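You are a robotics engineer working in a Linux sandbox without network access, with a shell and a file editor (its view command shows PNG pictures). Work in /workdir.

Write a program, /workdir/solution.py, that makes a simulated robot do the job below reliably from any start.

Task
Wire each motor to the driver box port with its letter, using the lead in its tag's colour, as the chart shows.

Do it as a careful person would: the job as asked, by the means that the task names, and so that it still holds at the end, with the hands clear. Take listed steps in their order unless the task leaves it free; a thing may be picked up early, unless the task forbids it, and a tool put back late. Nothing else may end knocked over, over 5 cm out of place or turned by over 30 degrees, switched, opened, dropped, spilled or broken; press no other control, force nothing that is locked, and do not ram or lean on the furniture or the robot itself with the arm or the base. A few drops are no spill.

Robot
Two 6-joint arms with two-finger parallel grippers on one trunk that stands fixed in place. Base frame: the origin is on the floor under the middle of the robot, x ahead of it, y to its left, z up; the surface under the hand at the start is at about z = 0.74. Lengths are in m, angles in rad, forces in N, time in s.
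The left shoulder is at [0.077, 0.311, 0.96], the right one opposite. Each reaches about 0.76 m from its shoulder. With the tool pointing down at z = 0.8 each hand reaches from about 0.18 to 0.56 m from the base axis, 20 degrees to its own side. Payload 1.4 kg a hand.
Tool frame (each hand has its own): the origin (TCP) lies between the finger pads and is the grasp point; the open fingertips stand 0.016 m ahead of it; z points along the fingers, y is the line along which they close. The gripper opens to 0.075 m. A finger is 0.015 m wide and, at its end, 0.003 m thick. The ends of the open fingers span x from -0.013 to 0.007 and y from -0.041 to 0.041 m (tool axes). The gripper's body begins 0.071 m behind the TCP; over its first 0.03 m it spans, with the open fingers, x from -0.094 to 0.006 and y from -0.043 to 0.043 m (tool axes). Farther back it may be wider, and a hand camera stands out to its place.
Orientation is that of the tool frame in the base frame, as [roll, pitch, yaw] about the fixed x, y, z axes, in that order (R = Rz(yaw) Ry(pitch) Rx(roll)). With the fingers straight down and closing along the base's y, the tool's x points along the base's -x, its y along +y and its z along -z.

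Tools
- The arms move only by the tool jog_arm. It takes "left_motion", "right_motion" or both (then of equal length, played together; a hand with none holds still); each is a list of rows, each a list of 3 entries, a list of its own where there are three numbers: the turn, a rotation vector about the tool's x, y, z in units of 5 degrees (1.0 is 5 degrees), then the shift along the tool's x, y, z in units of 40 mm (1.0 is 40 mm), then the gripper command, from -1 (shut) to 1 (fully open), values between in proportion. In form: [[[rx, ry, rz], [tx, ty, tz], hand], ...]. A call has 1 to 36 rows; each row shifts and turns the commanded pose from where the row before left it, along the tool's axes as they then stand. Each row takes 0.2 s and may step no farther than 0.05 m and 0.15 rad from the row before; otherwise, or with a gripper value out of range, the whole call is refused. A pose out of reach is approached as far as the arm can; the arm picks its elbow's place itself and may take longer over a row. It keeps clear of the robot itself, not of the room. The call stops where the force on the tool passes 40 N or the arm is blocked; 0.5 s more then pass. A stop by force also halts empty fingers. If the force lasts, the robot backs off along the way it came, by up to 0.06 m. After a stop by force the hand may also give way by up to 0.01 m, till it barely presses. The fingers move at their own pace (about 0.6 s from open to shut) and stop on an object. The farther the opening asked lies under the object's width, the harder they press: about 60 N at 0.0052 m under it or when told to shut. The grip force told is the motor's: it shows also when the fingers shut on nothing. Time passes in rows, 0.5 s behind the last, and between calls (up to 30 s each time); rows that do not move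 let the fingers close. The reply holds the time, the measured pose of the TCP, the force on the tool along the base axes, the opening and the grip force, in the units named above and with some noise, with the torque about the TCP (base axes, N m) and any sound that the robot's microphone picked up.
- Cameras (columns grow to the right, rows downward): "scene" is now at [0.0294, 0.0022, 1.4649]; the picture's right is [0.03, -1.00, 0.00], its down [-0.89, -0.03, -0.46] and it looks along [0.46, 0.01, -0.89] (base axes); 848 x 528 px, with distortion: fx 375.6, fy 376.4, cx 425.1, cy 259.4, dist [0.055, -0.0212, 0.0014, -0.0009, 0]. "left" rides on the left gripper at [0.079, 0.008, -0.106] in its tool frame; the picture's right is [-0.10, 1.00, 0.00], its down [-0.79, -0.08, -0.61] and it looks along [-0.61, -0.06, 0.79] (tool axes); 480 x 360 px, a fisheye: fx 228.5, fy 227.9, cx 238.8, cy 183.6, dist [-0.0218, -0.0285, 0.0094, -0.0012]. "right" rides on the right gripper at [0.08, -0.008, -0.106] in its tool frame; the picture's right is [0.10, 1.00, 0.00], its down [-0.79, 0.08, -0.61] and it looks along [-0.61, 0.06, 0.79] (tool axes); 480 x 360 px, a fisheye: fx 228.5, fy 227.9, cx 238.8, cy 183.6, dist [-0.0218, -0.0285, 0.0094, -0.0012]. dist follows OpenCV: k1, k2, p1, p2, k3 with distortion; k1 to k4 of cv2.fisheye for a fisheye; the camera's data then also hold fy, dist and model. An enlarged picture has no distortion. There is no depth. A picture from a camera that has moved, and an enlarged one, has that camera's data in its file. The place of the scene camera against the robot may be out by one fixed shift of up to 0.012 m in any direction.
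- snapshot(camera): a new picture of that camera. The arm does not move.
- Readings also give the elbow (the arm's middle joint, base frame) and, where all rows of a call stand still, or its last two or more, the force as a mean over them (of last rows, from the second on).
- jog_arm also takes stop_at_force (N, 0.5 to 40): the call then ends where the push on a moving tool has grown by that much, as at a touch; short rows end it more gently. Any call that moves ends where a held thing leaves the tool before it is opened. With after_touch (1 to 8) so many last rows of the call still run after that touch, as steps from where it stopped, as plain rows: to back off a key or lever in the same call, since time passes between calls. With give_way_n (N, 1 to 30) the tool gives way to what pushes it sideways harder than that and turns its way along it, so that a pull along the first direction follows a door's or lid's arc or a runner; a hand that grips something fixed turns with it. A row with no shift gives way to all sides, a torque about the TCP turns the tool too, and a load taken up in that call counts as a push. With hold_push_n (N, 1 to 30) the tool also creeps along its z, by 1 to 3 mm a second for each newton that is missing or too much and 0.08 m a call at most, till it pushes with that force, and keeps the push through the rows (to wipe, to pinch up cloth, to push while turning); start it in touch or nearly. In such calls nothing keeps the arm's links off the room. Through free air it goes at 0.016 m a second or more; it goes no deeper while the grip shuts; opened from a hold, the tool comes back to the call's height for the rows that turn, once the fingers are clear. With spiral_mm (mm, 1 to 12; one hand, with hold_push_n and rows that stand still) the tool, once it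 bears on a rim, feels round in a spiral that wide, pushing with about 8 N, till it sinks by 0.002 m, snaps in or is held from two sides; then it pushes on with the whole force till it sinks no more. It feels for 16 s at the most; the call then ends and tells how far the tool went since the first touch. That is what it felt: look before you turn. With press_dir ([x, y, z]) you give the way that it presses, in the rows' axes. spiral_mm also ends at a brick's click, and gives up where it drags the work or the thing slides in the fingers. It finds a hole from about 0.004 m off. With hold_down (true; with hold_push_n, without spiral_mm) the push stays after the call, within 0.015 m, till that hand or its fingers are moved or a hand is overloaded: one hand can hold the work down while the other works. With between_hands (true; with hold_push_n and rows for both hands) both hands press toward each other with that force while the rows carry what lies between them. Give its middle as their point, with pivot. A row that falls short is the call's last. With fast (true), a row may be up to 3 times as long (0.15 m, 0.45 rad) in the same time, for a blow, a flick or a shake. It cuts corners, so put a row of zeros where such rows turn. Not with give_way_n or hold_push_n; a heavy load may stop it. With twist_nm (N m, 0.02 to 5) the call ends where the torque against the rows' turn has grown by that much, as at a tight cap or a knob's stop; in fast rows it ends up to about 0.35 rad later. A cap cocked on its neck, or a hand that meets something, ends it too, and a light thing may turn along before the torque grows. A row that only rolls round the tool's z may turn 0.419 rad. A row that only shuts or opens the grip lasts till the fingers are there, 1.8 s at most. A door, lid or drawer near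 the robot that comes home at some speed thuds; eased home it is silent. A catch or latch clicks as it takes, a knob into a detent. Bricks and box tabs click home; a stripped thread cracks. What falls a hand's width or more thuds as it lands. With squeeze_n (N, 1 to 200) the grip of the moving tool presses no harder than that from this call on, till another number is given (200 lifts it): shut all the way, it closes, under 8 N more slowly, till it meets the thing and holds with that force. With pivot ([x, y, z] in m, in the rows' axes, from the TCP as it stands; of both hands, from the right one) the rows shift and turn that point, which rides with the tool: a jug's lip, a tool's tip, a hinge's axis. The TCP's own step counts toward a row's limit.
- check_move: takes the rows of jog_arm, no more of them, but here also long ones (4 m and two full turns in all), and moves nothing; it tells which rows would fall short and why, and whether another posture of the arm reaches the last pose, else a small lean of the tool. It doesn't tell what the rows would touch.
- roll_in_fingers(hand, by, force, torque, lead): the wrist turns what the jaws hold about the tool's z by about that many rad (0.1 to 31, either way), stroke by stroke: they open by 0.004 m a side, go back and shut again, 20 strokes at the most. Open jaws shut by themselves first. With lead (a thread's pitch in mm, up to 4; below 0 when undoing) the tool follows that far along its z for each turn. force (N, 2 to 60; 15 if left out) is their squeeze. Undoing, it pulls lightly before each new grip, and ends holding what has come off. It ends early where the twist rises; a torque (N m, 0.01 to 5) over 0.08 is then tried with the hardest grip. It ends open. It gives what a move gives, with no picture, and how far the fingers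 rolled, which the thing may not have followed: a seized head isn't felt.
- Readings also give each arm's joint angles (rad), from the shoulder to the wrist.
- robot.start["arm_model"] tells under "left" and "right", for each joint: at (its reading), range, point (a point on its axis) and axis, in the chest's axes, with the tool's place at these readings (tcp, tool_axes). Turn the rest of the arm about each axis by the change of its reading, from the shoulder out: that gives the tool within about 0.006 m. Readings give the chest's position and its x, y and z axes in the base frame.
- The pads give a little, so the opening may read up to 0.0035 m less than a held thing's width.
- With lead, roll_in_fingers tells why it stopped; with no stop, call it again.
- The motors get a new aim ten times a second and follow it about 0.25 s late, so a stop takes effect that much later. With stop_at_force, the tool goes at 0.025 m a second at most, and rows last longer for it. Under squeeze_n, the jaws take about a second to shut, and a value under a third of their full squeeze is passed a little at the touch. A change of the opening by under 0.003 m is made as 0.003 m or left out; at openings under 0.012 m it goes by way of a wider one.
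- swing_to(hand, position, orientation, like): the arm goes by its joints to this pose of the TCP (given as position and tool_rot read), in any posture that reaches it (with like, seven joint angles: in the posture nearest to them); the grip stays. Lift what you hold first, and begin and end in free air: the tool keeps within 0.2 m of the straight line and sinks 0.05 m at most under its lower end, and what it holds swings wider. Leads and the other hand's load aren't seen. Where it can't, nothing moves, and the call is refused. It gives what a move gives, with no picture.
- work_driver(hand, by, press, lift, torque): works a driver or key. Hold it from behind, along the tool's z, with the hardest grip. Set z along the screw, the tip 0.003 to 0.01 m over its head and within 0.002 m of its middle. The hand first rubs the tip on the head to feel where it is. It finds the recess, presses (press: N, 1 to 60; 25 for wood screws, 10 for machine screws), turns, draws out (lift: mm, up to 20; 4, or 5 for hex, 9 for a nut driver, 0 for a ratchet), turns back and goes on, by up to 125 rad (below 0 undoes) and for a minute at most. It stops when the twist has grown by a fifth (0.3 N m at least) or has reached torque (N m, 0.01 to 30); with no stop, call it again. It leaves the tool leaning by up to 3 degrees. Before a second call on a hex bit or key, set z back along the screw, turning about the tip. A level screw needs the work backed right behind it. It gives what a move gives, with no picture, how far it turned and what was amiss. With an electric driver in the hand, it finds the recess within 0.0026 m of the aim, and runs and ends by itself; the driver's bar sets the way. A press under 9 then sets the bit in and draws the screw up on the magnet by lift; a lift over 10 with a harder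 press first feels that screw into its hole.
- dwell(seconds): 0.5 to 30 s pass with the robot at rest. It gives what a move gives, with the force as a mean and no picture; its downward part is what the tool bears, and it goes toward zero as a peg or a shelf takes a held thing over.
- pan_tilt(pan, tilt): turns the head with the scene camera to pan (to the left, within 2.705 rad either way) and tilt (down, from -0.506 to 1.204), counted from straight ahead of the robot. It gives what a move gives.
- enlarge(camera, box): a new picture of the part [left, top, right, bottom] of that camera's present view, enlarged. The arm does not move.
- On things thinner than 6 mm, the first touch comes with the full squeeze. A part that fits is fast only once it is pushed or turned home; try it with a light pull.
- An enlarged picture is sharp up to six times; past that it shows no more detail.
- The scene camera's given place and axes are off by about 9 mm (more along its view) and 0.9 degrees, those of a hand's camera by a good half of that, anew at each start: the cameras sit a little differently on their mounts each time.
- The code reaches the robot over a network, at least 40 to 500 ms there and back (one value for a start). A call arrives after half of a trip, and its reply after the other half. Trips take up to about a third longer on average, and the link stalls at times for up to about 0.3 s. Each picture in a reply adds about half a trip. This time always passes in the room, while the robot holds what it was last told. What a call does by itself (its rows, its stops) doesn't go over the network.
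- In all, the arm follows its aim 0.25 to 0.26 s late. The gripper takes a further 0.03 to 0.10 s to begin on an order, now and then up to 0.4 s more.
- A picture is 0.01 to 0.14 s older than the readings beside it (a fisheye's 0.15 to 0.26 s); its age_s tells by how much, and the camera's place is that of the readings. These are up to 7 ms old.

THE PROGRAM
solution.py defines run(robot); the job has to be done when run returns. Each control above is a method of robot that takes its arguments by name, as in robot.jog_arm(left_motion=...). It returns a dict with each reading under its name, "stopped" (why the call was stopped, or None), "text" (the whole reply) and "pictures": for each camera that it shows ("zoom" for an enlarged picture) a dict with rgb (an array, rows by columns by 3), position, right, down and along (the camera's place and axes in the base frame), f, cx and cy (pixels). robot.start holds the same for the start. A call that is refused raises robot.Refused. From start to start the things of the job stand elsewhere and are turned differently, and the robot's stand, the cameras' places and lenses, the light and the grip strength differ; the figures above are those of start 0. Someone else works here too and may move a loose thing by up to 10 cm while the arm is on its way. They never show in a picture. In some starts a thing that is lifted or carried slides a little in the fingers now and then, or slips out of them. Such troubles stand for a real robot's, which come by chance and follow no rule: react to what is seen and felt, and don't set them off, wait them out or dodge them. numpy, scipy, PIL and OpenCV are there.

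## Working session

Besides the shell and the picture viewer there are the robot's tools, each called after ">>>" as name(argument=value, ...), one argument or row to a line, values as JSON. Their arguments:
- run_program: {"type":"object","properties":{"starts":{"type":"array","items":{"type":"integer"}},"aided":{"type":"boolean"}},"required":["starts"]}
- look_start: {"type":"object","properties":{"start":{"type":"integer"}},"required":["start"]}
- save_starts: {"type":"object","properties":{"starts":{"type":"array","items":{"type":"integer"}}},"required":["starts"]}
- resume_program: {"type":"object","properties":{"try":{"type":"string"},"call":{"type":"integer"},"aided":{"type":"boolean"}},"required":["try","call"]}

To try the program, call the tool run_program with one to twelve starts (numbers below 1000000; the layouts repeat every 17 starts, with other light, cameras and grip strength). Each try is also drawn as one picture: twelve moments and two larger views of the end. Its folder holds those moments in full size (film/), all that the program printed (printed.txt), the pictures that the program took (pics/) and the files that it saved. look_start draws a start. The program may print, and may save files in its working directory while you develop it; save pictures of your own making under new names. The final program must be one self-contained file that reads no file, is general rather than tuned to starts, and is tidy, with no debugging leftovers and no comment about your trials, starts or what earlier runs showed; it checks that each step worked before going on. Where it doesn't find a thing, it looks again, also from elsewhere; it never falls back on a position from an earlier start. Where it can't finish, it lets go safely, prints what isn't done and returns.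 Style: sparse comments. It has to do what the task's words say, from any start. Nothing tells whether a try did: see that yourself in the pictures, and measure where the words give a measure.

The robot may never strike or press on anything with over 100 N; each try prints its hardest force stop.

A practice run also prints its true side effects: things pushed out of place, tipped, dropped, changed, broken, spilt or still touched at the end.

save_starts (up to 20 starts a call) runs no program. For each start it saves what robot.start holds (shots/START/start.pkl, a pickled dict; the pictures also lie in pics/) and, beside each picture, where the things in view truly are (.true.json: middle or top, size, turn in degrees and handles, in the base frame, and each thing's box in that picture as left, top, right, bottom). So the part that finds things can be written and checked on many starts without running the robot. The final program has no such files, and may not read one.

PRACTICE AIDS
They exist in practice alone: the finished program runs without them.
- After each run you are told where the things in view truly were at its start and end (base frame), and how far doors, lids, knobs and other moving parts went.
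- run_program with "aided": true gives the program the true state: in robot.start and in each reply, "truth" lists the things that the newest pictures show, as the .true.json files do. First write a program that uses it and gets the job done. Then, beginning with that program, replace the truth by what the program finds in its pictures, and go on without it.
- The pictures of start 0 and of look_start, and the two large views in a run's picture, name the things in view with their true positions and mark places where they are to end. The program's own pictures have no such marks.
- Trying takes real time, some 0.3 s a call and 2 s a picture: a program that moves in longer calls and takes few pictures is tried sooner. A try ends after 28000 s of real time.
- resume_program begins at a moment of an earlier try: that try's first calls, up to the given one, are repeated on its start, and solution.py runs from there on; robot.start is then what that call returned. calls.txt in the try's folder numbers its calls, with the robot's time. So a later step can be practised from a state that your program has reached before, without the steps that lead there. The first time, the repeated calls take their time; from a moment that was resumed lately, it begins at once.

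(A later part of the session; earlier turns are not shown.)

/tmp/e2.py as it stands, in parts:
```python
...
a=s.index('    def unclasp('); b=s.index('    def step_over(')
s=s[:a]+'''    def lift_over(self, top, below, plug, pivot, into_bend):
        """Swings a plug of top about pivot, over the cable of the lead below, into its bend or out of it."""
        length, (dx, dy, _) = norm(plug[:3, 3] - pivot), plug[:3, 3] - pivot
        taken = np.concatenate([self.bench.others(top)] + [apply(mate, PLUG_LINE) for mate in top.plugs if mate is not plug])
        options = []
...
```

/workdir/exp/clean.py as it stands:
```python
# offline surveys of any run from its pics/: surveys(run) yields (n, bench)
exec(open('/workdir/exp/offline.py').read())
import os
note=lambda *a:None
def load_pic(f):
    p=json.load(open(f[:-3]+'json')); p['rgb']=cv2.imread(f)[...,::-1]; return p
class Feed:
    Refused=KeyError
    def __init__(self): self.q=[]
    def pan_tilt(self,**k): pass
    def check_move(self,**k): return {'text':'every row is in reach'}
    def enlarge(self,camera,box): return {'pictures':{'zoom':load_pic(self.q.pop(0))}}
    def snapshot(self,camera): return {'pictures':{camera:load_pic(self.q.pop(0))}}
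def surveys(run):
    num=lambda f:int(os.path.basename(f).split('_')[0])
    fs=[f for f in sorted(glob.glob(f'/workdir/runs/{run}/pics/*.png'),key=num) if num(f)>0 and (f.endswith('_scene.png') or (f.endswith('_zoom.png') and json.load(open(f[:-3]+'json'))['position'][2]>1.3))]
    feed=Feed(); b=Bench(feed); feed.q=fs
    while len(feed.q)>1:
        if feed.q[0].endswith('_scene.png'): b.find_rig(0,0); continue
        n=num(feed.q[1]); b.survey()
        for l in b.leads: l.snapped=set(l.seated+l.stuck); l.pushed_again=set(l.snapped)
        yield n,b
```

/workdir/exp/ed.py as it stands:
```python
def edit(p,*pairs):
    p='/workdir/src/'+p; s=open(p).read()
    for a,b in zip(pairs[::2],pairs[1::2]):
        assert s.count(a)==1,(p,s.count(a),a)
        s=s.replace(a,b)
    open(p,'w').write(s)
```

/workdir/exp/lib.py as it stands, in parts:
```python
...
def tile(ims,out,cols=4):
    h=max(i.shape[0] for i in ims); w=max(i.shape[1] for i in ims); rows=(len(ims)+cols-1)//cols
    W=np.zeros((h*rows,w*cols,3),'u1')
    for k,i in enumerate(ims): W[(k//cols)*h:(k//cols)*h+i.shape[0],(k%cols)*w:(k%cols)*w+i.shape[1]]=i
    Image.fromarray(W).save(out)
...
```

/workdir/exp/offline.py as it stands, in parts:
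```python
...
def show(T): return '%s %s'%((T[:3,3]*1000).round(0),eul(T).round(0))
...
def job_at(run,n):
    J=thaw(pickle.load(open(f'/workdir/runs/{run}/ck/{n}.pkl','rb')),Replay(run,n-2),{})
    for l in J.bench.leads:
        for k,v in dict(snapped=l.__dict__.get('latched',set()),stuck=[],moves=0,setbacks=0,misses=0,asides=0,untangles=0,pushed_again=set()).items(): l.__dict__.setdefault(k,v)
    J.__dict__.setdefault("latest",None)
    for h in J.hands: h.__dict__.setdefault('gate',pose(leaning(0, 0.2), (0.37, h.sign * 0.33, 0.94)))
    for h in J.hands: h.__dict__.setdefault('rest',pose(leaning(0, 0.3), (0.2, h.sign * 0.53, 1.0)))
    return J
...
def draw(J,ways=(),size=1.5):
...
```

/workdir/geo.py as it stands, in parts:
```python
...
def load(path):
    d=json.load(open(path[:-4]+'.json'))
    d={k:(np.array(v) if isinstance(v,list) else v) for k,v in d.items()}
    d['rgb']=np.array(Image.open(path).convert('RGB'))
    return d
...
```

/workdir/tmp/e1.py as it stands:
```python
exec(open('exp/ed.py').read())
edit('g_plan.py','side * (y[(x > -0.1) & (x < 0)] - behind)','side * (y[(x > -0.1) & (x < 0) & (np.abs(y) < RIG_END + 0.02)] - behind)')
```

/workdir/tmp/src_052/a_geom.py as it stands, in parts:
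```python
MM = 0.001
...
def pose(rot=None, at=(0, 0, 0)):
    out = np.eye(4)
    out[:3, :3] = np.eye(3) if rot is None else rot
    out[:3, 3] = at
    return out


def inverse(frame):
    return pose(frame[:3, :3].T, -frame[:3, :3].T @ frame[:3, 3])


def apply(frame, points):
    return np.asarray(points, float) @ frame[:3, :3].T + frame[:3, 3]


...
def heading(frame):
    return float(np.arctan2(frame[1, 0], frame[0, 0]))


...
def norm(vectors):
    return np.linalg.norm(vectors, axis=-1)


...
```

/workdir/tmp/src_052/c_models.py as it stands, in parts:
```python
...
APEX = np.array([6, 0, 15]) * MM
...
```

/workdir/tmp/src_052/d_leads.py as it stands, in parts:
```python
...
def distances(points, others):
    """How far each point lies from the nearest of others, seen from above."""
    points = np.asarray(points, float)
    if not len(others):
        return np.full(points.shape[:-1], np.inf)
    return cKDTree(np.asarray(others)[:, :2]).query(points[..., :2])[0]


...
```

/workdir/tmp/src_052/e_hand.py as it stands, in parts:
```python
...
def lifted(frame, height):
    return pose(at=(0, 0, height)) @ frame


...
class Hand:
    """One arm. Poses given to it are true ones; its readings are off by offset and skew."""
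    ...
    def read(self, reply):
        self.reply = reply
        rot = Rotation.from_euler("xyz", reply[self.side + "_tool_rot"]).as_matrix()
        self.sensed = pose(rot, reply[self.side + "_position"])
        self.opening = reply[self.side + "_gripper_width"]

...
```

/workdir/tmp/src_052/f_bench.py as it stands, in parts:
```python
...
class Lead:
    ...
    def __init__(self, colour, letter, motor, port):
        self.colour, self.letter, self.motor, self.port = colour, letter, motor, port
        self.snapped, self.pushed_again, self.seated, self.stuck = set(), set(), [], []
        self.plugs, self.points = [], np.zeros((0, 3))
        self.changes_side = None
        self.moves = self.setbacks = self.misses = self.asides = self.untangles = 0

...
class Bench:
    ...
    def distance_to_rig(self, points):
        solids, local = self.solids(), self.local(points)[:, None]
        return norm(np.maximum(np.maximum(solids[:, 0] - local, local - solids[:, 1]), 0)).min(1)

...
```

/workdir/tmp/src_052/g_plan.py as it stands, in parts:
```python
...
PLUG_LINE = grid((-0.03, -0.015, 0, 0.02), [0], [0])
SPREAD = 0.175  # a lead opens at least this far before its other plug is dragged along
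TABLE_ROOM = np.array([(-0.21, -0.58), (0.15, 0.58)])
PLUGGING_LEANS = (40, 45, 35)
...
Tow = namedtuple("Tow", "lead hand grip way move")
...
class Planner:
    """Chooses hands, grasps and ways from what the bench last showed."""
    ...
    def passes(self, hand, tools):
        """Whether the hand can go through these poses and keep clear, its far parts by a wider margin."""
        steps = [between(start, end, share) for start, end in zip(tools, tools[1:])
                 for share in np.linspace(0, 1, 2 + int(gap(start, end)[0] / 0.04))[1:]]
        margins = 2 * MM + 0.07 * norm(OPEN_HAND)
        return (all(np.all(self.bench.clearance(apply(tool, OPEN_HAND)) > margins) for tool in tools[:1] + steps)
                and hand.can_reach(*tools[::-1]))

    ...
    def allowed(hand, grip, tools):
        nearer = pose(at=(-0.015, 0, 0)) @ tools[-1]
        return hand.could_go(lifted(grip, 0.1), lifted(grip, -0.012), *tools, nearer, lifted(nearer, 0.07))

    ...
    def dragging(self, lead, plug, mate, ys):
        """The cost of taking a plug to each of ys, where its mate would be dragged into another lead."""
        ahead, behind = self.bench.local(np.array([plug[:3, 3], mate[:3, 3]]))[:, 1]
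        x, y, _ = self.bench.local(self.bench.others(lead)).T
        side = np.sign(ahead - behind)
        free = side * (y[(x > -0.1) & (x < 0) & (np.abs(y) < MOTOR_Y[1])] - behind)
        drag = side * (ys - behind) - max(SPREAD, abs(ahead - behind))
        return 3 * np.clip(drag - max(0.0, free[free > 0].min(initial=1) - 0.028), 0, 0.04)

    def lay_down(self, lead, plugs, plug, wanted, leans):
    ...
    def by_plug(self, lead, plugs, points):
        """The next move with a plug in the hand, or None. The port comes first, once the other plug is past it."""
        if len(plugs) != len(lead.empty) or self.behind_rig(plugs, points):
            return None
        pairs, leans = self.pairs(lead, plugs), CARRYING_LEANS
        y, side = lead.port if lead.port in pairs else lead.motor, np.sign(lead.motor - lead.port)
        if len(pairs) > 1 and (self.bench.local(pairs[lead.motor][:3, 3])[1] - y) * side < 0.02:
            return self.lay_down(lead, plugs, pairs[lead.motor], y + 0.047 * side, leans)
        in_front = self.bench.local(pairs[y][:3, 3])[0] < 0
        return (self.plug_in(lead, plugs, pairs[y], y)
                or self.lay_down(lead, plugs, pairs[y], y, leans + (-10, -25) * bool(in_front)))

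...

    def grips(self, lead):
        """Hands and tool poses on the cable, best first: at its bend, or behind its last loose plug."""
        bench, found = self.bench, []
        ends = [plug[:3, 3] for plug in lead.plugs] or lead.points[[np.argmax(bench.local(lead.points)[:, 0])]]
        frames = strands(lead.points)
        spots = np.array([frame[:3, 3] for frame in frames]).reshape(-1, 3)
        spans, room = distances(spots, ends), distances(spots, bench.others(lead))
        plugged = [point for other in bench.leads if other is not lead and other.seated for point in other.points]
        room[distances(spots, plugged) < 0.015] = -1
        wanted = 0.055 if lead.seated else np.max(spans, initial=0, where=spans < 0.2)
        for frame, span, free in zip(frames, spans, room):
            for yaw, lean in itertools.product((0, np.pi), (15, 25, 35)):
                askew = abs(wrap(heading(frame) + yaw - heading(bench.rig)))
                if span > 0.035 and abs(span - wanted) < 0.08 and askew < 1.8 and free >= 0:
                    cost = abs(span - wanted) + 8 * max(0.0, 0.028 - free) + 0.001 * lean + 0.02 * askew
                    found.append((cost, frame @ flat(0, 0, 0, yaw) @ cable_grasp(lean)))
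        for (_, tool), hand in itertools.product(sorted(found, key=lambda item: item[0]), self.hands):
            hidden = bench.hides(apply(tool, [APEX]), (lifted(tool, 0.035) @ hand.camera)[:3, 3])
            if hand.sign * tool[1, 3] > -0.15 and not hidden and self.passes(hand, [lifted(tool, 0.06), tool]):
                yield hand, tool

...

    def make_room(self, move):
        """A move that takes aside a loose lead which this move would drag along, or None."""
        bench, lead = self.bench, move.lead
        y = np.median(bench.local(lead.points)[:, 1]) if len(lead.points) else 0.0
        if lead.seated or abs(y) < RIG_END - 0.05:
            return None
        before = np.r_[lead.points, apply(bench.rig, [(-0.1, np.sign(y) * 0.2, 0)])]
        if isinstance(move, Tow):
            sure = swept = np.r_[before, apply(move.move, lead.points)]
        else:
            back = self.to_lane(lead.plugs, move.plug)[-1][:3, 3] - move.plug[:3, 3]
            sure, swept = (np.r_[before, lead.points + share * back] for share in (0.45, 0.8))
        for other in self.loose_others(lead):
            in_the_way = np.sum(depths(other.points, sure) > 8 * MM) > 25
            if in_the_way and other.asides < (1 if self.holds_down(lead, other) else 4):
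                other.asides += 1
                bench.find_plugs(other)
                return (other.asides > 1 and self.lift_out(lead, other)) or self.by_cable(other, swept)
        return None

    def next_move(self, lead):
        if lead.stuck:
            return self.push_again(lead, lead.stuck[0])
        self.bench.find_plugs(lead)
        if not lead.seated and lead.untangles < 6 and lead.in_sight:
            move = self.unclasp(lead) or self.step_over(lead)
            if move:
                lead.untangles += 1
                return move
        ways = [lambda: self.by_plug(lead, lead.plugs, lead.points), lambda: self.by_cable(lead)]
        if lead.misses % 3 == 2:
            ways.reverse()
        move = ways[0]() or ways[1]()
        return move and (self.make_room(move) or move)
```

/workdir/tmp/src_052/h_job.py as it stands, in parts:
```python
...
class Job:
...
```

```bash
cd /workdir && cat > /tmp/e.py <<'EOF'
exec(open('exp/ed.py').read())
edit('g_plan.py','''SPREAD = 0.175  # a lead opens at least this far before its other plug is dragged along
''','''SPREAD, GIVE = 0.175, 0.115  # a lead opens this far, or by this much if pinched, before it drags its other plug
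''','''        drag = side * (ys - behind) - max(SPREAD, abs(ahead - behind))
        return 3 * np.clip(drag - max(0.0, free[free > 0].min(initial=1) - 0.028), 0, 0.04)
''','''        drag = side * (ys - behind) - np.clip(SPREAD, abs(ahead - behind), norm(plug[:3, 3] - mate[:3, 3]) + GIVE)
        return 6 * np.clip(drag - max(0.0, free[free > 0].min(initial=1) - 0.028), 0, 0.03)
''','''The port comes first, once the other plug is past it."""''','''The port comes first, once the other plug is level with it."""''',
'''[:3, 3])[1] - y) * side < 0.02:''','''[:3, 3])[1] - y) * side < -0.015:''',
'''    def grips(self, lead):
        """Hands and tool poses on the cable, best first: at its bend, or behind its last loose plug."""
''','''    def grips(self, lead, behind=None):
        """Hands and tool poses on the cable, best first: at its bend, or behind a given or its last loose plug."""
''','''        wanted = 0.055 if lead.seated else np.max(spans, initial=0, where=spans < 0.2)
''','''        if behind is not None:
            room[distances(spots, [behind[:3, 3]]) > spans + MM] = -1
        wanted = 0.055 if lead.seated or behind is not None else np.max(spans, initial=0, where=spans < 0.2)
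''','''    def make_room(self, move):
''','''    def pull_free(self, lead, plug):
        """A short tow that parts a plug from another lead, if that lies where a finger has to come down."""
        bench, others = self.bench, self.bench.others(lead)
        x, y, _ = apply(inverse(plug), others).T
        covered = np.sum((np.abs(x + 0.008) < 0.01) & (np.abs(np.abs(y) - 0.015) < 0.006))
        if covered < (60 if lead.misses else 170) or lead.pulls >= 4:
            return None

        def room(shift):
            lines = np.concatenate([apply(plug, PLUG_LINE) + share * shift for share in (0.6, 1)])
            return np.log(np.clip(np.minimum(distances(lines, others), bench.distance_to_rig(lines)), MM, 0.04)).sum()

        angles = heading(plug) + np.radians(np.arange(90, 271, 30))
        move = pose(at=max((0.035 * np.array([np.cos(angle), np.sin(angle), 0]) for angle in angles), key=room))
        for hand, grip in itertools.islice(self.grips(lead, plug), 12):
            way = [lifted(grip, 0.008), lifted(move @ grip, 0.008), lifted(move @ grip, 0.003)]
            if self.passes(hand, way) and self.allowed(hand, grip, way):
                lead.pulls += 1
                return Tow(lead, hand, grip, way, move)
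        return None

    def make_room(self, move):
''','''        move = ways[0]() or ways[1]()
        return move and (self.make_room(move) or move)''','''        move = ways[0]() or ways[1]()
        if move is None:
            return None
        return self.make_room(move) or (isinstance(move, Carry) and self.pull_free(lead, move.plug)) or move''')
edit('f_bench.py','self.asides = self.untangles = 0','self.asides = self.untangles = self.pulls = 0')
EOF
python3 /tmp/e.py; sed -i 's/untangles=0,/untangles=0,pulls=0,/' exp/offline.py; awk 'length>120 && !/#D/' src/*.py
cat > exp/t67.py <<'EOF'
# planner's move at surveys of a clean run: t67.py RUN n1,n2,.. [misses]
exec(open('/workdir/exp/clean.py').read())
import sys
class R0(Feed): pass
run=sys.argv[1]; ns=[int(x) for x in sys.argv[2].split(',')]
rb=Feed(); rb.start=pickle.load(open('/workdir/shots/6/start.pkl','rb')); hands=[Hand(rb,s) for s in('left','right')]
ims=[]
for n,b in surveys(run):
    if n in ns:
        J=Job.__new__(Job); J.bench=b; J.hands=hands; J.planner=Planner(b,hands)
        lead=[l for l in b.leads if l.colour=='blue'][0]; lead.misses=int(sys.argv[3]) if len(sys.argv)>3 else 0; lead.pulls=0
        m=J.planner.next_move(lead)
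        way=[w@pose(at=APEX) for w in [m.grip]+m.way] if isinstance(m,Tow) else [m.plug]+m.way
        print(n,type(m).__name__,m.hand.side,show(inverse(b.rig)@way[0]),'->',show(inverse(b.rig)@way[-1]))
        ims.append(draw(J,[way],1.0)[300:560,400:850])
    if n>=max(ns): break
tile(ims,'/workdir/tmp/a.png',3)
EOF
python3 exp/t67.py 053_start1043 188,208,237,281,303,392; python3 exp/t67.py 053_start1043 303,392 1
```

```text
        """The next move with a plug in the hand, or None. The port comes first, once the other plug is level with it."""
188 Carry left [  8. 279.   6.] [ 0.  0. 11.] -> [-65. -26.   8.] [0. 0. 0.]
208 Tow left [-148.   90.   -0.] [180.  15. 163.] -> [-159.  123.    3.] [180.  15. 163.]
237 Tow left [-138.   88.   -0.] [180.  15. 169.] -> [-147.  122.    3.] [180.  15. 169.]
281 Carry left [-46.  99.   6.] [ 0.  0. -3.] -> [-58. -19.  36.] [0. 0. 0.]
303 Carry left [-45.  93.   6.] [ 0.  0. 25.] -> [-58. -19.  36.] [0. 0. 0.]
392 Carry left [-44.  91.   6.] [ 0.  0. 21.] -> [-58. -19.  36.] [0. 0. 0.]
303 Tow left [-178.   78.   -0.] [180.  15. 177.] -> [-193.  110.    3.] [180.  15. 177.]
392 Carry left [-44.  91.   6.] [ 0.  0. 21.] -> [-58. -19.  36.] [0. 0. 0.]
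```

```bash
cd /workdir && cmp solution.py tmp/final_052.py && echo same && wc -l solution.py src/* && diff -r tmp/src_052 src | head -200
```

```text
same
  1821 solution.py
    12 src/0_head.py
   168 src/a_geom.py
   182 src/b_edges.py
   145 src/c_models.py
   170 src/d_leads.py
    56 src/d_scene.py
   230 src/e_hand.py
   155 src/f_bench.py
   388 src/g_plan.py
   351 src/h_job.py
  3678 total
diff -r tmp/src_052/f_bench.py src/f_bench.py
14c14
<         self.moves = self.setbacks = self.misses = self.asides = self.untangles = 0
---
>         self.moves = self.setbacks = self.misses = self.asides = self.untangles = self.pulls = 0
diff -r tmp/src_052/g_plan.py src/g_plan.py
6c6
< SPREAD = 0.175  # a lead opens at least this far before its other plug is dragged along
---
> SPREAD, GIVE = 0.175, 0.115  # a lead opens this far, or by this much if pinched, before it drags its other plug
121,122c121,122
<         drag = side * (ys - behind) - max(SPREAD, abs(ahead - behind))
<         return 3 * np.clip(drag - max(0.0, free[free > 0].min(initial=1) - 0.028), 0, 0.04)
---
>         drag = side * (ys - behind) - np.clip(SPREAD, abs(ahead - behind), norm(plug[:3, 3] - mate[:3, 3]) + GIVE)
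>         return 6 * np.clip(drag - max(0.0, free[free > 0].min(initial=1) - 0.028), 0, 0.03)
227c227
<         """The next move with a plug in the hand, or None. The port comes first, once the other plug is past it."""
---
>         """The next move with a plug in the hand, or None. The port comes first, once the other plug is level with it."""
232c232
<         if len(pairs) > 1 and (self.bench.local(pairs[lead.motor][:3, 3])[1] - y) * side < 0.02:
---
>         if len(pairs) > 1 and (self.bench.local(pairs[lead.motor][:3, 3])[1] - y) * side < -0.015:
247,248c247,248
<     def grips(self, lead):
<         """Hands and tool poses on the cable, best first: at its bend, or behind its last loose plug."""
---
>     def grips(self, lead, behind=None):
>         """Hands and tool poses on the cable, best first: at its bend, or behind a given or its last loose plug."""
256c256,258
<         wanted = 0.055 if lead.seated else np.max(spans, initial=0, where=spans < 0.2)
---
>         if behind is not None:
>             room[distances(spots, [behind[:3, 3]]) > spans + MM] = -1
>         wanted = 0.055 if lead.seated or behind is not None else np.max(spans, initial=0, where=spans < 0.2)
329a332,352
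>     def pull_free(self, lead, plug):
>         """A short tow that parts a plug from another lead, if that lies where a finger has to come down."""
>         bench, others = self.bench, self.bench.others(lead)
>         x, y, _ = apply(inverse(plug), others).T
>         covered = np.sum((np.abs(x + 0.008) < 0.01) & (np.abs(np.abs(y) - 0.015) < 0.006))
>         if covered < (60 if lead.misses else 170) or lead.pulls >= 4:
>             return None
> 
>         def room(shift):
>             lines = np.concatenate([apply(plug, PLUG_LINE) + share * shift for share in (0.6, 1)])
>             return np.log(np.clip(np.minimum(distances(lines, others), bench.distance_to_rig(lines)), MM, 0.04)).sum()
> 
>         angles = heading(plug) + np.radians(np.arange(90, 271, 30))
>         move = pose(at=max((0.035 * np.array([np.cos(angle), np.sin(angle), 0]) for angle in angles), key=room))
>         for hand, grip in itertools.islice(self.grips(lead, plug), 12):
>             way = [lifted(grip, 0.008), lifted(move @ grip, 0.008), lifted(move @ grip, 0.003)]
>             if self.passes(hand, way) and self.allowed(hand, grip, way):
>                 lead.pulls += 1
>                 return Tow(lead, hand, grip, way, move)
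>         return None
> 
363c386,388
<         return move and (self.make_room(move) or move)
---
>         if move is None:
>             return None
>         return self.make_room(move) or (isinstance(move, Carry) and self.pull_free(lead, move.plug)) or move
```

```bash
cd /workdir && cat src/g_plan.py
```

```text
PICK_OPENING = 0.032
RIG_END = MOTOR_Y[0] + MOTOR_PLATE[1, 1]
LANE = -0.08  # plugs travel along the rig this far in front of it
CARRY_Z = 0.055
PLUG_LINE = grid((-0.03, -0.015, 0, 0.02), [0], [0])
SPREAD, GIVE = 0.175, 0.115  # a lead opens this far, or by this much if pinched, before it drags its other plug
TABLE_ROOM = np.array([(-0.21, -0.58), (0.15, 0.58)])
PLUGGING_LEANS = (40, 45, 35)
CARRYING_LEANS = PLUGGING_LEANS + (25, 10)

Carry = namedtuple("Carry", "lead hand grasp plug way socket")
Tow = namedtuple("Tow", "lead hand grip way move")


def plug_grasp(lean):
    """The tool's pose in the plug's frame. It holds the body's rear; with a lean below 0 it faces the cable."""
    yaw, x = (0, -8.5 * MM) if lean > 0 else (np.pi, 6.5 * MM)
    return pose(leaning(yaw, np.radians(abs(lean))), (x, 0, -5 * MM)) @ pose(at=-APEX)


def cable_grasp(lean):
    return pose(leaning(0, np.radians(lean)), (-2 * MM, 0, -CABLE_RADIUS)) @ pose(at=-APEX)


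def hand_points(opening):
    """Points all over the fingers, the gripper's body and the camera, in the tool frame."""
    camera = np.r_[grid((0.079, 0.103), (-0.02, 0.02), (-0.138, -0.114)), [(0.009, 0, -0.075)]]
    pairs = np.array([pair for hull in hand_hulls(opening) + [camera] for pair in itertools.combinations(hull, 2)])
    points = np.concatenate([pairs[:, 0] + share * (pairs[:, 1] - pairs[:, 0]) for share in np.linspace(0, 1, 5)])
    return points[np.unique(np.round(points / (5 * MM)), axis=0, return_index=True)[1]]


OPEN_HAND = hand_points(PICK_OPENING)


def middle_of(plugs):
    nose = np.sum([plug[:3, 0] for plug in plugs], 0)
    return flat(*np.mean([plug[:3, 3] for plug in plugs], 0), np.arctan2(nose[1], nose[0]))


def trailer(hitch, rear, stops):
    """The moves of a stiff thing that slides on its rear while its hitch is led through the stops."""
    length, first = norm((hitch - rear)[:2]), np.arctan2(*(hitch - rear)[1::-1])
    moves, now = [], hitch
    for stop in stops:
        count = int(np.ceil(norm(stop - now) / 0.03))
        for now in np.linspace(now, stop, count + 1)[1:]:
            rear = now - length * unit((now - rear) * (1, 1, 0))
            moves.append(flat(*now, wrap(np.arctan2(*(now - rear)[1::-1]) - first)) @ pose(at=-hitch))
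    return moves


class Planner:
    """Chooses hands, grasps and ways from what the bench last showed."""

    def __init__(self, bench, hands):
        self.bench, self.hands = bench, hands

    def pairs(self, lead, plugs):
        """Each empty socket with its plug: left goes to left, so that the cable neither loops nor twists."""
        across = middle_of(plugs)[:3, 1]
        return dict(zip(lead.empty, sorted(plugs, key=lambda plug: -across @ plug[:3, 3])))

    def passes(self, hand, tools):
        """Whether the hand can go through these poses and keep clear, its far parts by a wider margin."""
        steps = [between(start, end, share) for start, end in zip(tools, tools[1:])
                 for share in np.linspace(0, 1, 2 + int(gap(start, end)[0] / 0.04))[1:]]
        margins = 2 * MM + 0.07 * norm(OPEN_HAND)
        return (all(np.all(self.bench.clearance(apply(tool, OPEN_HAND)) > margins) for tool in tools[:1] + steps)
                and hand.can_reach(*tools[::-1]))

    @staticmethod
    def allowed(hand, grip, tools):
        nearer = pose(at=(-0.015, 0, 0)) @ tools[-1]
        return hand.could_go(lifted(grip, 0.1), lifted(grip, -0.012), *tools, nearer, lifted(nearer, 0.07))

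    def grasps(self, plug, leans, side):
        """The hands and grasps that can see a plug and take it up, the hand on that side first."""
        for hand, lean in itertools.product(sorted(self.hands, key=lambda hand: -hand.sign * side), leans):
            tool = plug @ plug_grasp(lean)
            hidden = self.bench.hides(apply(plug, corners(PLUG_BODY)), (tool @ hand.camera)[:3, 3])
            if not hidden and self.passes(hand, [lifted(tool, 0.05), tool]):
                yield hand, plug_grasp(lean)

    def behind_rig(self, plugs, points):
        local = self.bench.local(np.r_[points, [plug[:3, 3] for plug in plugs]])
        return np.mean((local[:, 0] > 0.02) & (np.abs(local[:, 1]) < RIG_END - 0.01)) > 0.02

    def to_lane(self, plugs, plug):
        """The way for a plug from beside the rig to the lane in front of it."""
        rig, local = self.bench.rig, self.bench.local(np.array([other[:3, 3] for other in plugs]))
        x, y, _ = self.bench.local(plug[:3, 3])
        rise = CARRY_Z - PLUG_BODY[1, 2]
        way = [lifted(plug, rise)]
        if x > -0.05 and abs(y) > RIG_END - 0.02:
            outward = np.sign(y) * max(0.0, RIG_END + 0.03 - np.abs(local[local[:, 0] > -0.05, 1]).min())
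            back = max(min(LANE + 0.02 - x, -0.035 - local[:, 0].max()), -0.1 - x)
            way += [pose(at=rig[:3, :3] @ (share * back, outward, rise)) @ plug for share in (0.3, 1)]
        return way

    def plug_in(self, lead, plugs, plug, y):
        bench, seat = self.bench, self.bench.seat(y)
        way = self.to_lane(plugs, plug)
        away = bench.local(way[-1][:3, 3])[1] - y
        if abs(away) > 0.04:
            way.append(bench.rig @ pose(at=(LANE, y + 0.02 * np.sign(away), CARRY_Z)))
        way.append(seat @ pose(at=(-0.045, 0, 0)))
        for hand, grasp in self.grasps(plug, PLUGGING_LEANS, seat[1, 3] + 0.3 * plug[1, 3]):
            tools = [stop @ grasp for stop in way]
            if (hand.can_reach(seat @ pose(at=(0.015, 0, 0)) @ grasp) and self.passes(hand, tools[:-1])
                    and self.allowed(hand, plug @ grasp, tools + [seat @ grasp])):
                return Carry(lead, hand, grasp, plug, way, y)
        return None

    def dragging(self, lead, plug, mate, ys):
        """The cost of taking a plug to each of ys, where its mate would be dragged into another lead."""
        ahead, behind = self.bench.local(np.array([plug[:3, 3], mate[:3, 3]]))[:, 1]
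        x, y, _ = self.bench.local(self.bench.others(lead)).T
        side = np.sign(ahead - behind)
        free = side * (y[(x > -0.1) & (x < 0) & (np.abs(y) < MOTOR_Y[1])] - behind)
        drag = side * (ys - behind) - np.clip(SPREAD, abs(ahead - behind), norm(plug[:3, 3] - mate[:3, 3]) + GIVE)
        return 6 * np.clip(drag - max(0.0, free[free > 0].min(initial=1) - 0.028), 0, 0.03)

    def lay_down(self, lead, plugs, plug, wanted, leans):
        """Takes a plug along the lane to a free place as near to wanted as it can, with its nose to the rig."""
        bench = self.bench
        first = self.to_lane(plugs, plug)
        start = bench.local(first[-1][:3, 3])[1]
        side = 1 if wanted > start else -1
        ys = wanted + side * np.r_[np.arange(-0.2, -0.03, 0.02), np.arange(-0.02, 0.061, 0.01)]
        spots = grid(LANE + np.array([0, 0.015, -0.025, -0.05]), ys, np.radians([45, 25, 0, -25, -45]))
        places = [bench.rig @ flat(x, y, PLUG_BODY[1, 2] + 1.5 * MM, yaw) for x, y, yaw in spots]
        mates = [other for other in plugs if other is not plug]
        taken = np.concatenate([bench.others(lead)] + [apply(mate, PLUG_LINE) for mate in mates])
        room = distances([apply(place, PLUG_LINE) for place in places], taken).min(1)
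        swing = sum(np.radians(45) * np.clip((wanted - bench.local(other[:3, 3])[1]) / 0.25, -1, 1) for other in mates)
        costs = (np.abs(spots[:, 1] - wanted) + 0.06 * np.abs(spots[:, 2] - swing) + 0.5 * np.abs(LANE - spots[:, 0])
                 + 5 * np.maximum(0.03 - room, 0) + sum(self.dragging(lead, plug, mate, spots[:, 1]) for mate in mates))
        for other in bench.leads:
            if other is not lead and other.seated and other.in_sight:  # its bend stands off the table, like a snare
                costs += 4 * np.clip(depths(np.array(places)[:, :3, 3], other.points) + 0.005, 0, 0.02)
        ways = []
        for index in np.argsort(costs)[:120]:
            place, (_, y, yaw) = places[index], spots[index]
            via = [bench.rig @ flat(LANE, start + 0.17 * side, CARRY_Z, yaw)] if abs(y - start) > 0.2 else []
            if np.any(np.greater(gap(place, plug), (0.04, 0.6))):
                ways.append(first + via + [lifted(place, 0.047), lifted(place, 0.015), place])
        return self.first_open(lead, plug, ways, leans)

    def first_open(self, lead, plug, ways, leans):
        """The first of these ways along which a hand can take the plug."""
        grasps = list(self.grasps(plug, leans, self.bench.local(plug[:3, 3])[1]))
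        for way, (hand, grasp) in itertools.product(ways, grasps):
            tools = [stop @ grasp for stop in way]
            if hand.can_reach(tools[-1]) and self.passes(hand, tools) and self.allowed(hand, plug @ grasp, tools):
                return Carry(lead, hand, grasp, plug, way, None)
        return None

    def loose_others(self, lead):
        return [other for other in self.bench.leads if other is not lead and not other.seated and other.in_sight]

    def clasps(self, top, below):
        """The ends of top that come out from under the other lead and then lie over it, with where they come out."""
        crossings = underpasses(top.points, below.points), underpasses(below.points, top.points)
        for pivot, over in itertools.product(*crossings):
            for piece in pieces(np.r_[top.points, [over]]):
                if distances(pivot, piece) < 0.012 and distances(over, piece) < MM and norm(over - pivot) > 0.02:
                    self.bench.find_plugs(top)
                    yield from ((len(piece), top, below, plug, pivot) for plug in top.plugs
                                if distances(apply(plug, (-0.024, 0, 0)), piece) < 6 * MM)

    def lift_over(self, top, below, plug, pivot, into_bend):
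        """Swings a plug of top about pivot, over the cable of the lead below, into its bend or out of it."""
        length, (dx, dy, _) = norm(plug[:3, 3] - pivot), plug[:3, 3] - pivot
        mates = [apply(mate, PLUG_LINE) for mate in top.plugs if mate is not plug]
        taken, options = np.concatenate([self.bench.others(top)] + mates), []
        for share, swing in grid(np.linspace(0.55, 1, 10), np.radians(np.arange(-80, 81, 4))):
            place = flat(*pivot[:2], plug[2, 3], np.arctan2(dy, dx) + swing) @ pose(at=(share * length, 0, 1.5 * MM))
            body = apply(place, PLUG_LINE)
            room = min(distances(body, taken).min(), self.bench.distance_to_rig(body).min() - 0.01, 0.025)
            inside = depths(body, below.points)
            on_table = self.bench.local(body)[:, 0].min() > TABLE_ROOM[0, 0] + 0.02
            if on_table and room > 8 * MM and (inside[:-1].min() > 0 if into_bend else inside.max() < 0):
                worth = room - (0.03 * abs(share - 0.85) if into_bend else 0.3 * gap(place, plug)[0])
                options.append((worth, [lifted(plug, 0.025), lifted(place, 0.025), place]))
        ways = [way for _, way in sorted(options, key=lambda option: -option[0])[:20]]
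        return self.first_open(top, plug, ways, CARRYING_LEANS)

    def unclasp(self, lead):
        """Where two loose leads are twisted round each other, lifts the upper plug over, into the other's bend."""
        found = [clasp for other in self.loose_others(lead)
                 for clasp in (*self.clasps(lead, other), *self.clasps(other, lead))]
        return self.lift_over(*min(found, key=lambda clasp: clasp[0])[1:], into_bend=True) if found else None

    def caught(self, lead, other):
        """The plugs of the other lead that lie inside this one's bend."""
        self.bench.find_plugs(other)
        return [plug for plug in other.plugs if depths(plug[None, :3, 3], lead.points)[0] > 0]

    def holds_down(self, lead, other):
        """Whether a plug of the other lead lies inside this one's bend, with its cable leading out beneath."""
        over = underpasses(lead.points, other.points)
        beneath = [place for place in underpasses(other.points, lead.points) if distances(place, over) > 0.02]
        return bool(beneath and self.caught(lead, other))

    def lift_out(self, lead, other):
        """Lifts a plug of the other lead out of this one's bend, where towing has left it caught."""
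        for plug in self.caught(lead, other):
            bend = farthest(other.points, [mate[:3, 3] for mate in other.plugs])
            return self.lift_over(other, lead, plug, bend, into_bend=False)
        return None

    def step_over(self, lead):
        """Walks a lead inward by its two plugs in turn, so that it is lifted off another and does not drag it."""
        plugs, leans = lead.plugs, CARRYING_LEANS
        hooked = any(other.asides and self.holds_down(lead, other) for other in self.loose_others(lead))
        if not hooked or len(plugs) < 2 or self.behind_rig(plugs, lead.points):
            return None
        inward = -np.sign(self.bench.local(middle_of(plugs)[:3, 3])[1])
        outer, inner = sorted(plugs, key=lambda plug: inward * self.bench.local(plug[:3, 3])[1])
        behind, ahead = (self.bench.local(plug[:3, 3])[1] for plug in (outer, inner))
        if abs(ahead - behind) < 0.11:
            return self.lay_down(lead, plugs, inner, ahead + 0.13 * inward, leans)
        return self.lay_down(lead, plugs, outer, ahead - 0.07 * inward, leans)

    def by_plug(self, lead, plugs, points):
        """The next move with a plug in the hand, or None. The port comes first, once the other plug is level with it."""
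        if len(plugs) != len(lead.empty) or self.behind_rig(plugs, points):
            return None
        pairs, leans = self.pairs(lead, plugs), CARRYING_LEANS
        y, side = lead.port if lead.port in pairs else lead.motor, np.sign(lead.motor - lead.port)
        if len(pairs) > 1 and (self.bench.local(pairs[lead.motor][:3, 3])[1] - y) * side < -0.015:
            return self.lay_down(lead, plugs, pairs[lead.motor], y + 0.047 * side, leans)
        in_front = self.bench.local(pairs[y][:3, 3])[0] < 0
        return (self.plug_in(lead, plugs, pairs[y], y)
                or self.lay_down(lead, plugs, pairs[y], y, leans + (-10, -25) * bool(in_front)))

    def push_again(self, lead, y):
        """The move for a plug that sits in its socket but is not home."""
        lead.pushed_again.add(y)
        plug = self.bench.seat(y) @ pose(at=(-4 * MM, 0, 0))
        for hand in sorted(self.hands, key=lambda hand: -hand.sign * plug[1, 3]):
            if hand.can_reach(plug @ plug_grasp(40)):
                return Carry(lead, hand, plug_grasp(40), plug, [], y)
        return None

    def grips(self, lead, behind=None):
        """Hands and tool poses on the cable, best first: at its bend, or behind a given or its last loose plug."""
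        bench, found = self.bench, []
        ends = [plug[:3, 3] for plug in lead.plugs] or lead.points[[np.argmax(bench.local(lead.points)[:, 0])]]
        frames = strands(lead.points)
        spots = np.array([frame[:3, 3] for frame in frames]).reshape(-1, 3)
        spans, room = distances(spots, ends), distances(spots, bench.others(lead))
        plugged = [point for other in bench.leads if other is not lead and other.seated for point in other.points]
        room[distances(spots, plugged) < 0.015] = -1
        if behind is not None:
            room[distances(spots, [behind[:3, 3]]) > spans + MM] = -1
        wanted = 0.055 if lead.seated or behind is not None else np.max(spans, initial=0, where=spans < 0.2)
        for frame, span, free in zip(frames, spans, room):
            for yaw, lean in itertools.product((0, np.pi), (15, 25, 35)):
                askew = abs(wrap(heading(frame) + yaw - heading(bench.rig)))
                if span > 0.035 and abs(span - wanted) < 0.08 and askew < 1.8 and free >= 0:
                    cost = abs(span - wanted) + 8 * max(0.0, 0.028 - free) + 0.001 * lean + 0.02 * askew
                    found.append((cost, frame @ flat(0, 0, 0, yaw) @ cable_grasp(lean)))
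        for (_, tool), hand in itertools.product(sorted(found, key=lambda item: item[0]), self.hands):
            hidden = bench.hides(apply(tool, [APEX]), (lifted(tool, 0.035) @ hand.camera)[:3, 3])
            if hand.sign * tool[1, 3] > -0.15 and not hidden and self.passes(hand, [lifted(tool, 0.06), tool]):
                yield hand, tool

    def tracks(self, lead, hitch, rear, keep_off):
        """Ways to tow the lead to open ground and out of the outline keep_off, as (cost, moves), best first."""
        bench, found = self.bench, []
        rot, others = bench.rig[:3, :3], cKDTree(bench.others(lead)[:, :2])
        ends = np.array([plug[:3, 3] for plug in lead.plugs] or [rear])
        loose = np.r_[ends, lead.points[distances(lead.points, ends) < norm(hitch - rear) + 0.03][::25]]
        outward = rot[:, 1] * np.sign(bench.local(hitch)[1])
        angles = np.radians(np.arange(0, 360, 20))
        for out, length, angle in grid((0, 0.06, 0.12), (0.05, 0.09, 0.13, 0.17, 0.21, 0.26), angles):
            direction = rot @ (np.cos(angle), np.sin(angle), 0)
            stops = [hitch + out * outward, hitch + out * outward + length * direction]
            goal = bench.local(stops[-1])[:2]
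            tethered = any(norm(goal - (-0.04, y)) > 0.24 for y in lead.seated)
            off_table = np.any((goal < TABLE_ROOM[0]) | (goal > TABLE_ROOM[1]))
            if tethered or off_table or norm(stops[-1] - hitch) < 0.045 or direction @ unit(hitch - rear) < -0.3:
                continue
            moves = trailer(hitch, rear, stops)
            trail, after = np.concatenate([apply(move, ends) for move in moves[1:]]), apply(moves[-1], loose)
            ahead = bench.local(trail[-len(ends):])[:, 0]
            cost = out + length + 8 * max(0.0, 0.02 - bench.distance_to_rig(trail).min())
            cost += 4 * max(0.0, 0.045 - bench.distance_to_rig(trail[-len(ends):]).min())
            cost += 4 * max(0.0, -0.15 - ahead.min()) + 3 * max(0.0, ahead.max() - 0.02)
            cost += 5 * max(0.0, 0.025 - others.query(after[:, :2])[0].min(initial=1))
            if keep_off is None:
                cost += 5 * max(0.0, 0.018 - others.query(trail[:, :2])[0].min(initial=1))
            else:
                cost += 8 * max(0.0, 0.03 + depths(after, keep_off).max())
                cost += 4 * max(0.0, RIG_END + 0.05 - (bench.local(after)[:, 1] * np.sign(lead.motor)).min())
            found.append((cost, moves))
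        return sorted(found, key=lambda item: item[0])[:25]

    def tows(self, lead, keep_off=None):
        """Tows that can be made, best first."""
        tried, found = [], []
        for hand, grip in self.grips(lead) if lead.in_sight else ():
            if any(np.all(np.less(gap(grip, other), (0.02, 0.3))) for other in tried):
                continue
            hitch = apply(grip, APEX)
            rear = middle_of(lead.plugs)[:3, 3] if lead.plugs else farthest(lead.points, [hitch])
            raised = lifted(turned_about(rear, 0.25 * np.cross(unit(hitch - rear), UP)) @ grip, 0.005)
            handicap = 0.02 * len(tried) + 15 * max(0.0, 0.016 - distances(hitch, self.bench.others(lead)))
            for cost, moves in self.tracks(lead, hitch, rear, keep_off):
                way = [move @ raised for move in moves] + [lifted(moves[-1] @ grip, 0.003)]
                found.append((cost + handicap, Tow(lead, hand, grip, way, moves[-1])))
            tried.append(grip)
            if len(tried) > 8:
                break
        for _, tow in sorted(found, key=lambda item: item[0]):
            if self.passes(tow.hand, [tow.grip] + tow.way[::2] + tow.way[-1:]):
                yield tow

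    def by_cable(self, lead, keep_off=None):
        """A tow that leaves the plugs where they can be taken up, if there is one among the best."""
        others = []
        for tow in itertools.islice(self.tows(lead, keep_off), 30):
            plugs, points = [tow.move @ plug for plug in lead.plugs], apply(tow.move, lead.points)
            if keep_off is None and len(plugs) == len(lead.empty) and not self.by_plug(lead, plugs, points):
                others.append(tow)
            elif self.allowed(tow.hand, tow.grip, tow.way):
                return tow
        return next((tow for tow in others if self.allowed(tow.hand, tow.grip, tow.way)), None)

    def pull_free(self, lead, plug):
        """A short tow that parts a plug from another lead, if that lies where a finger has to come down."""
        bench, others = self.bench, self.bench.others(lead)
        x, y, _ = apply(inverse(plug), others).T
        covered = np.sum((np.abs(x + 0.008) < 0.01) & (np.abs(np.abs(y) - 0.015) < 0.006))
        if covered < (60 if lead.misses else 170) or lead.pulls >= 4:
            return None

        def room(shift):
            lines = np.concatenate([apply(plug, PLUG_LINE) + share * shift for share in (0.6, 1)])
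            return np.log(np.clip(np.minimum(distances(lines, others), bench.distance_to_rig(lines)), MM, 0.04)).sum()

        angles = heading(plug) + np.radians(np.arange(90, 271, 30))
        move = pose(at=max((0.035 * np.array([np.cos(angle), np.sin(angle), 0]) for angle in angles), key=room))
        for hand, grip in itertools.islice(self.grips(lead, plug), 12):
            way = [lifted(grip, 0.008), lifted(move @ grip, 0.008), lifted(move @ grip, 0.003)]
            if self.passes(hand, way) and self.allowed(hand, grip, way):
                lead.pulls += 1
                return Tow(lead, hand, grip, way, move)
        return None

    def make_room(self, move):
        """A move that takes aside a loose lead which this move would drag along, or None."""
        bench, lead = self.bench, move.lead
        y = np.median(bench.local(lead.points)[:, 1]) if len(lead.points) else 0.0
        if lead.seated or abs(y) < RIG_END - 0.05:
            return None
        before = np.r_[lead.points, apply(bench.rig, [(-0.1, np.sign(y) * 0.2, 0)])]
        if isinstance(move, Tow):
            sure = swept = np.r_[before, apply(move.move, lead.points)]
        else:
            back = self.to_lane(lead.plugs, move.plug)[-1][:3, 3] - move.plug[:3, 3]
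            sure, swept = (np.r_[before, lead.points + share * back] for share in (0.45, 0.8))
        for other in self.loose_others(lead):
            in_the_way = np.sum(depths(other.points, sure) > 8 * MM) > 25
            if in_the_way and other.asides < (1 if self.holds_down(lead, other) else 4):
                other.asides += 1
                bench.find_plugs(other)
                return (other.asides > 1 and self.lift_out(lead, other)) or self.by_cable(other, swept)
        return None

    def next_move(self, lead):
        if lead.stuck:
            return self.push_again(lead, lead.stuck[0])
        self.bench.find_plugs(lead)
        if not lead.seated and lead.untangles < 6 and lead.in_sight:
            move = self.unclasp(lead) or self.step_over(lead)
            if move:
                lead.untangles += 1
                return move
        ways = [lambda: self.by_plug(lead, lead.plugs, lead.points), lambda: self.by_cable(lead)]
        if lead.misses % 3 == 2:
            ways.reverse()
        move = ways[0]() or ways[1]()
        if move is None:
            return None
        return self.make_room(move) or (isinstance(move, Carry) and self.pull_free(lead, move.plug)) or move
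```

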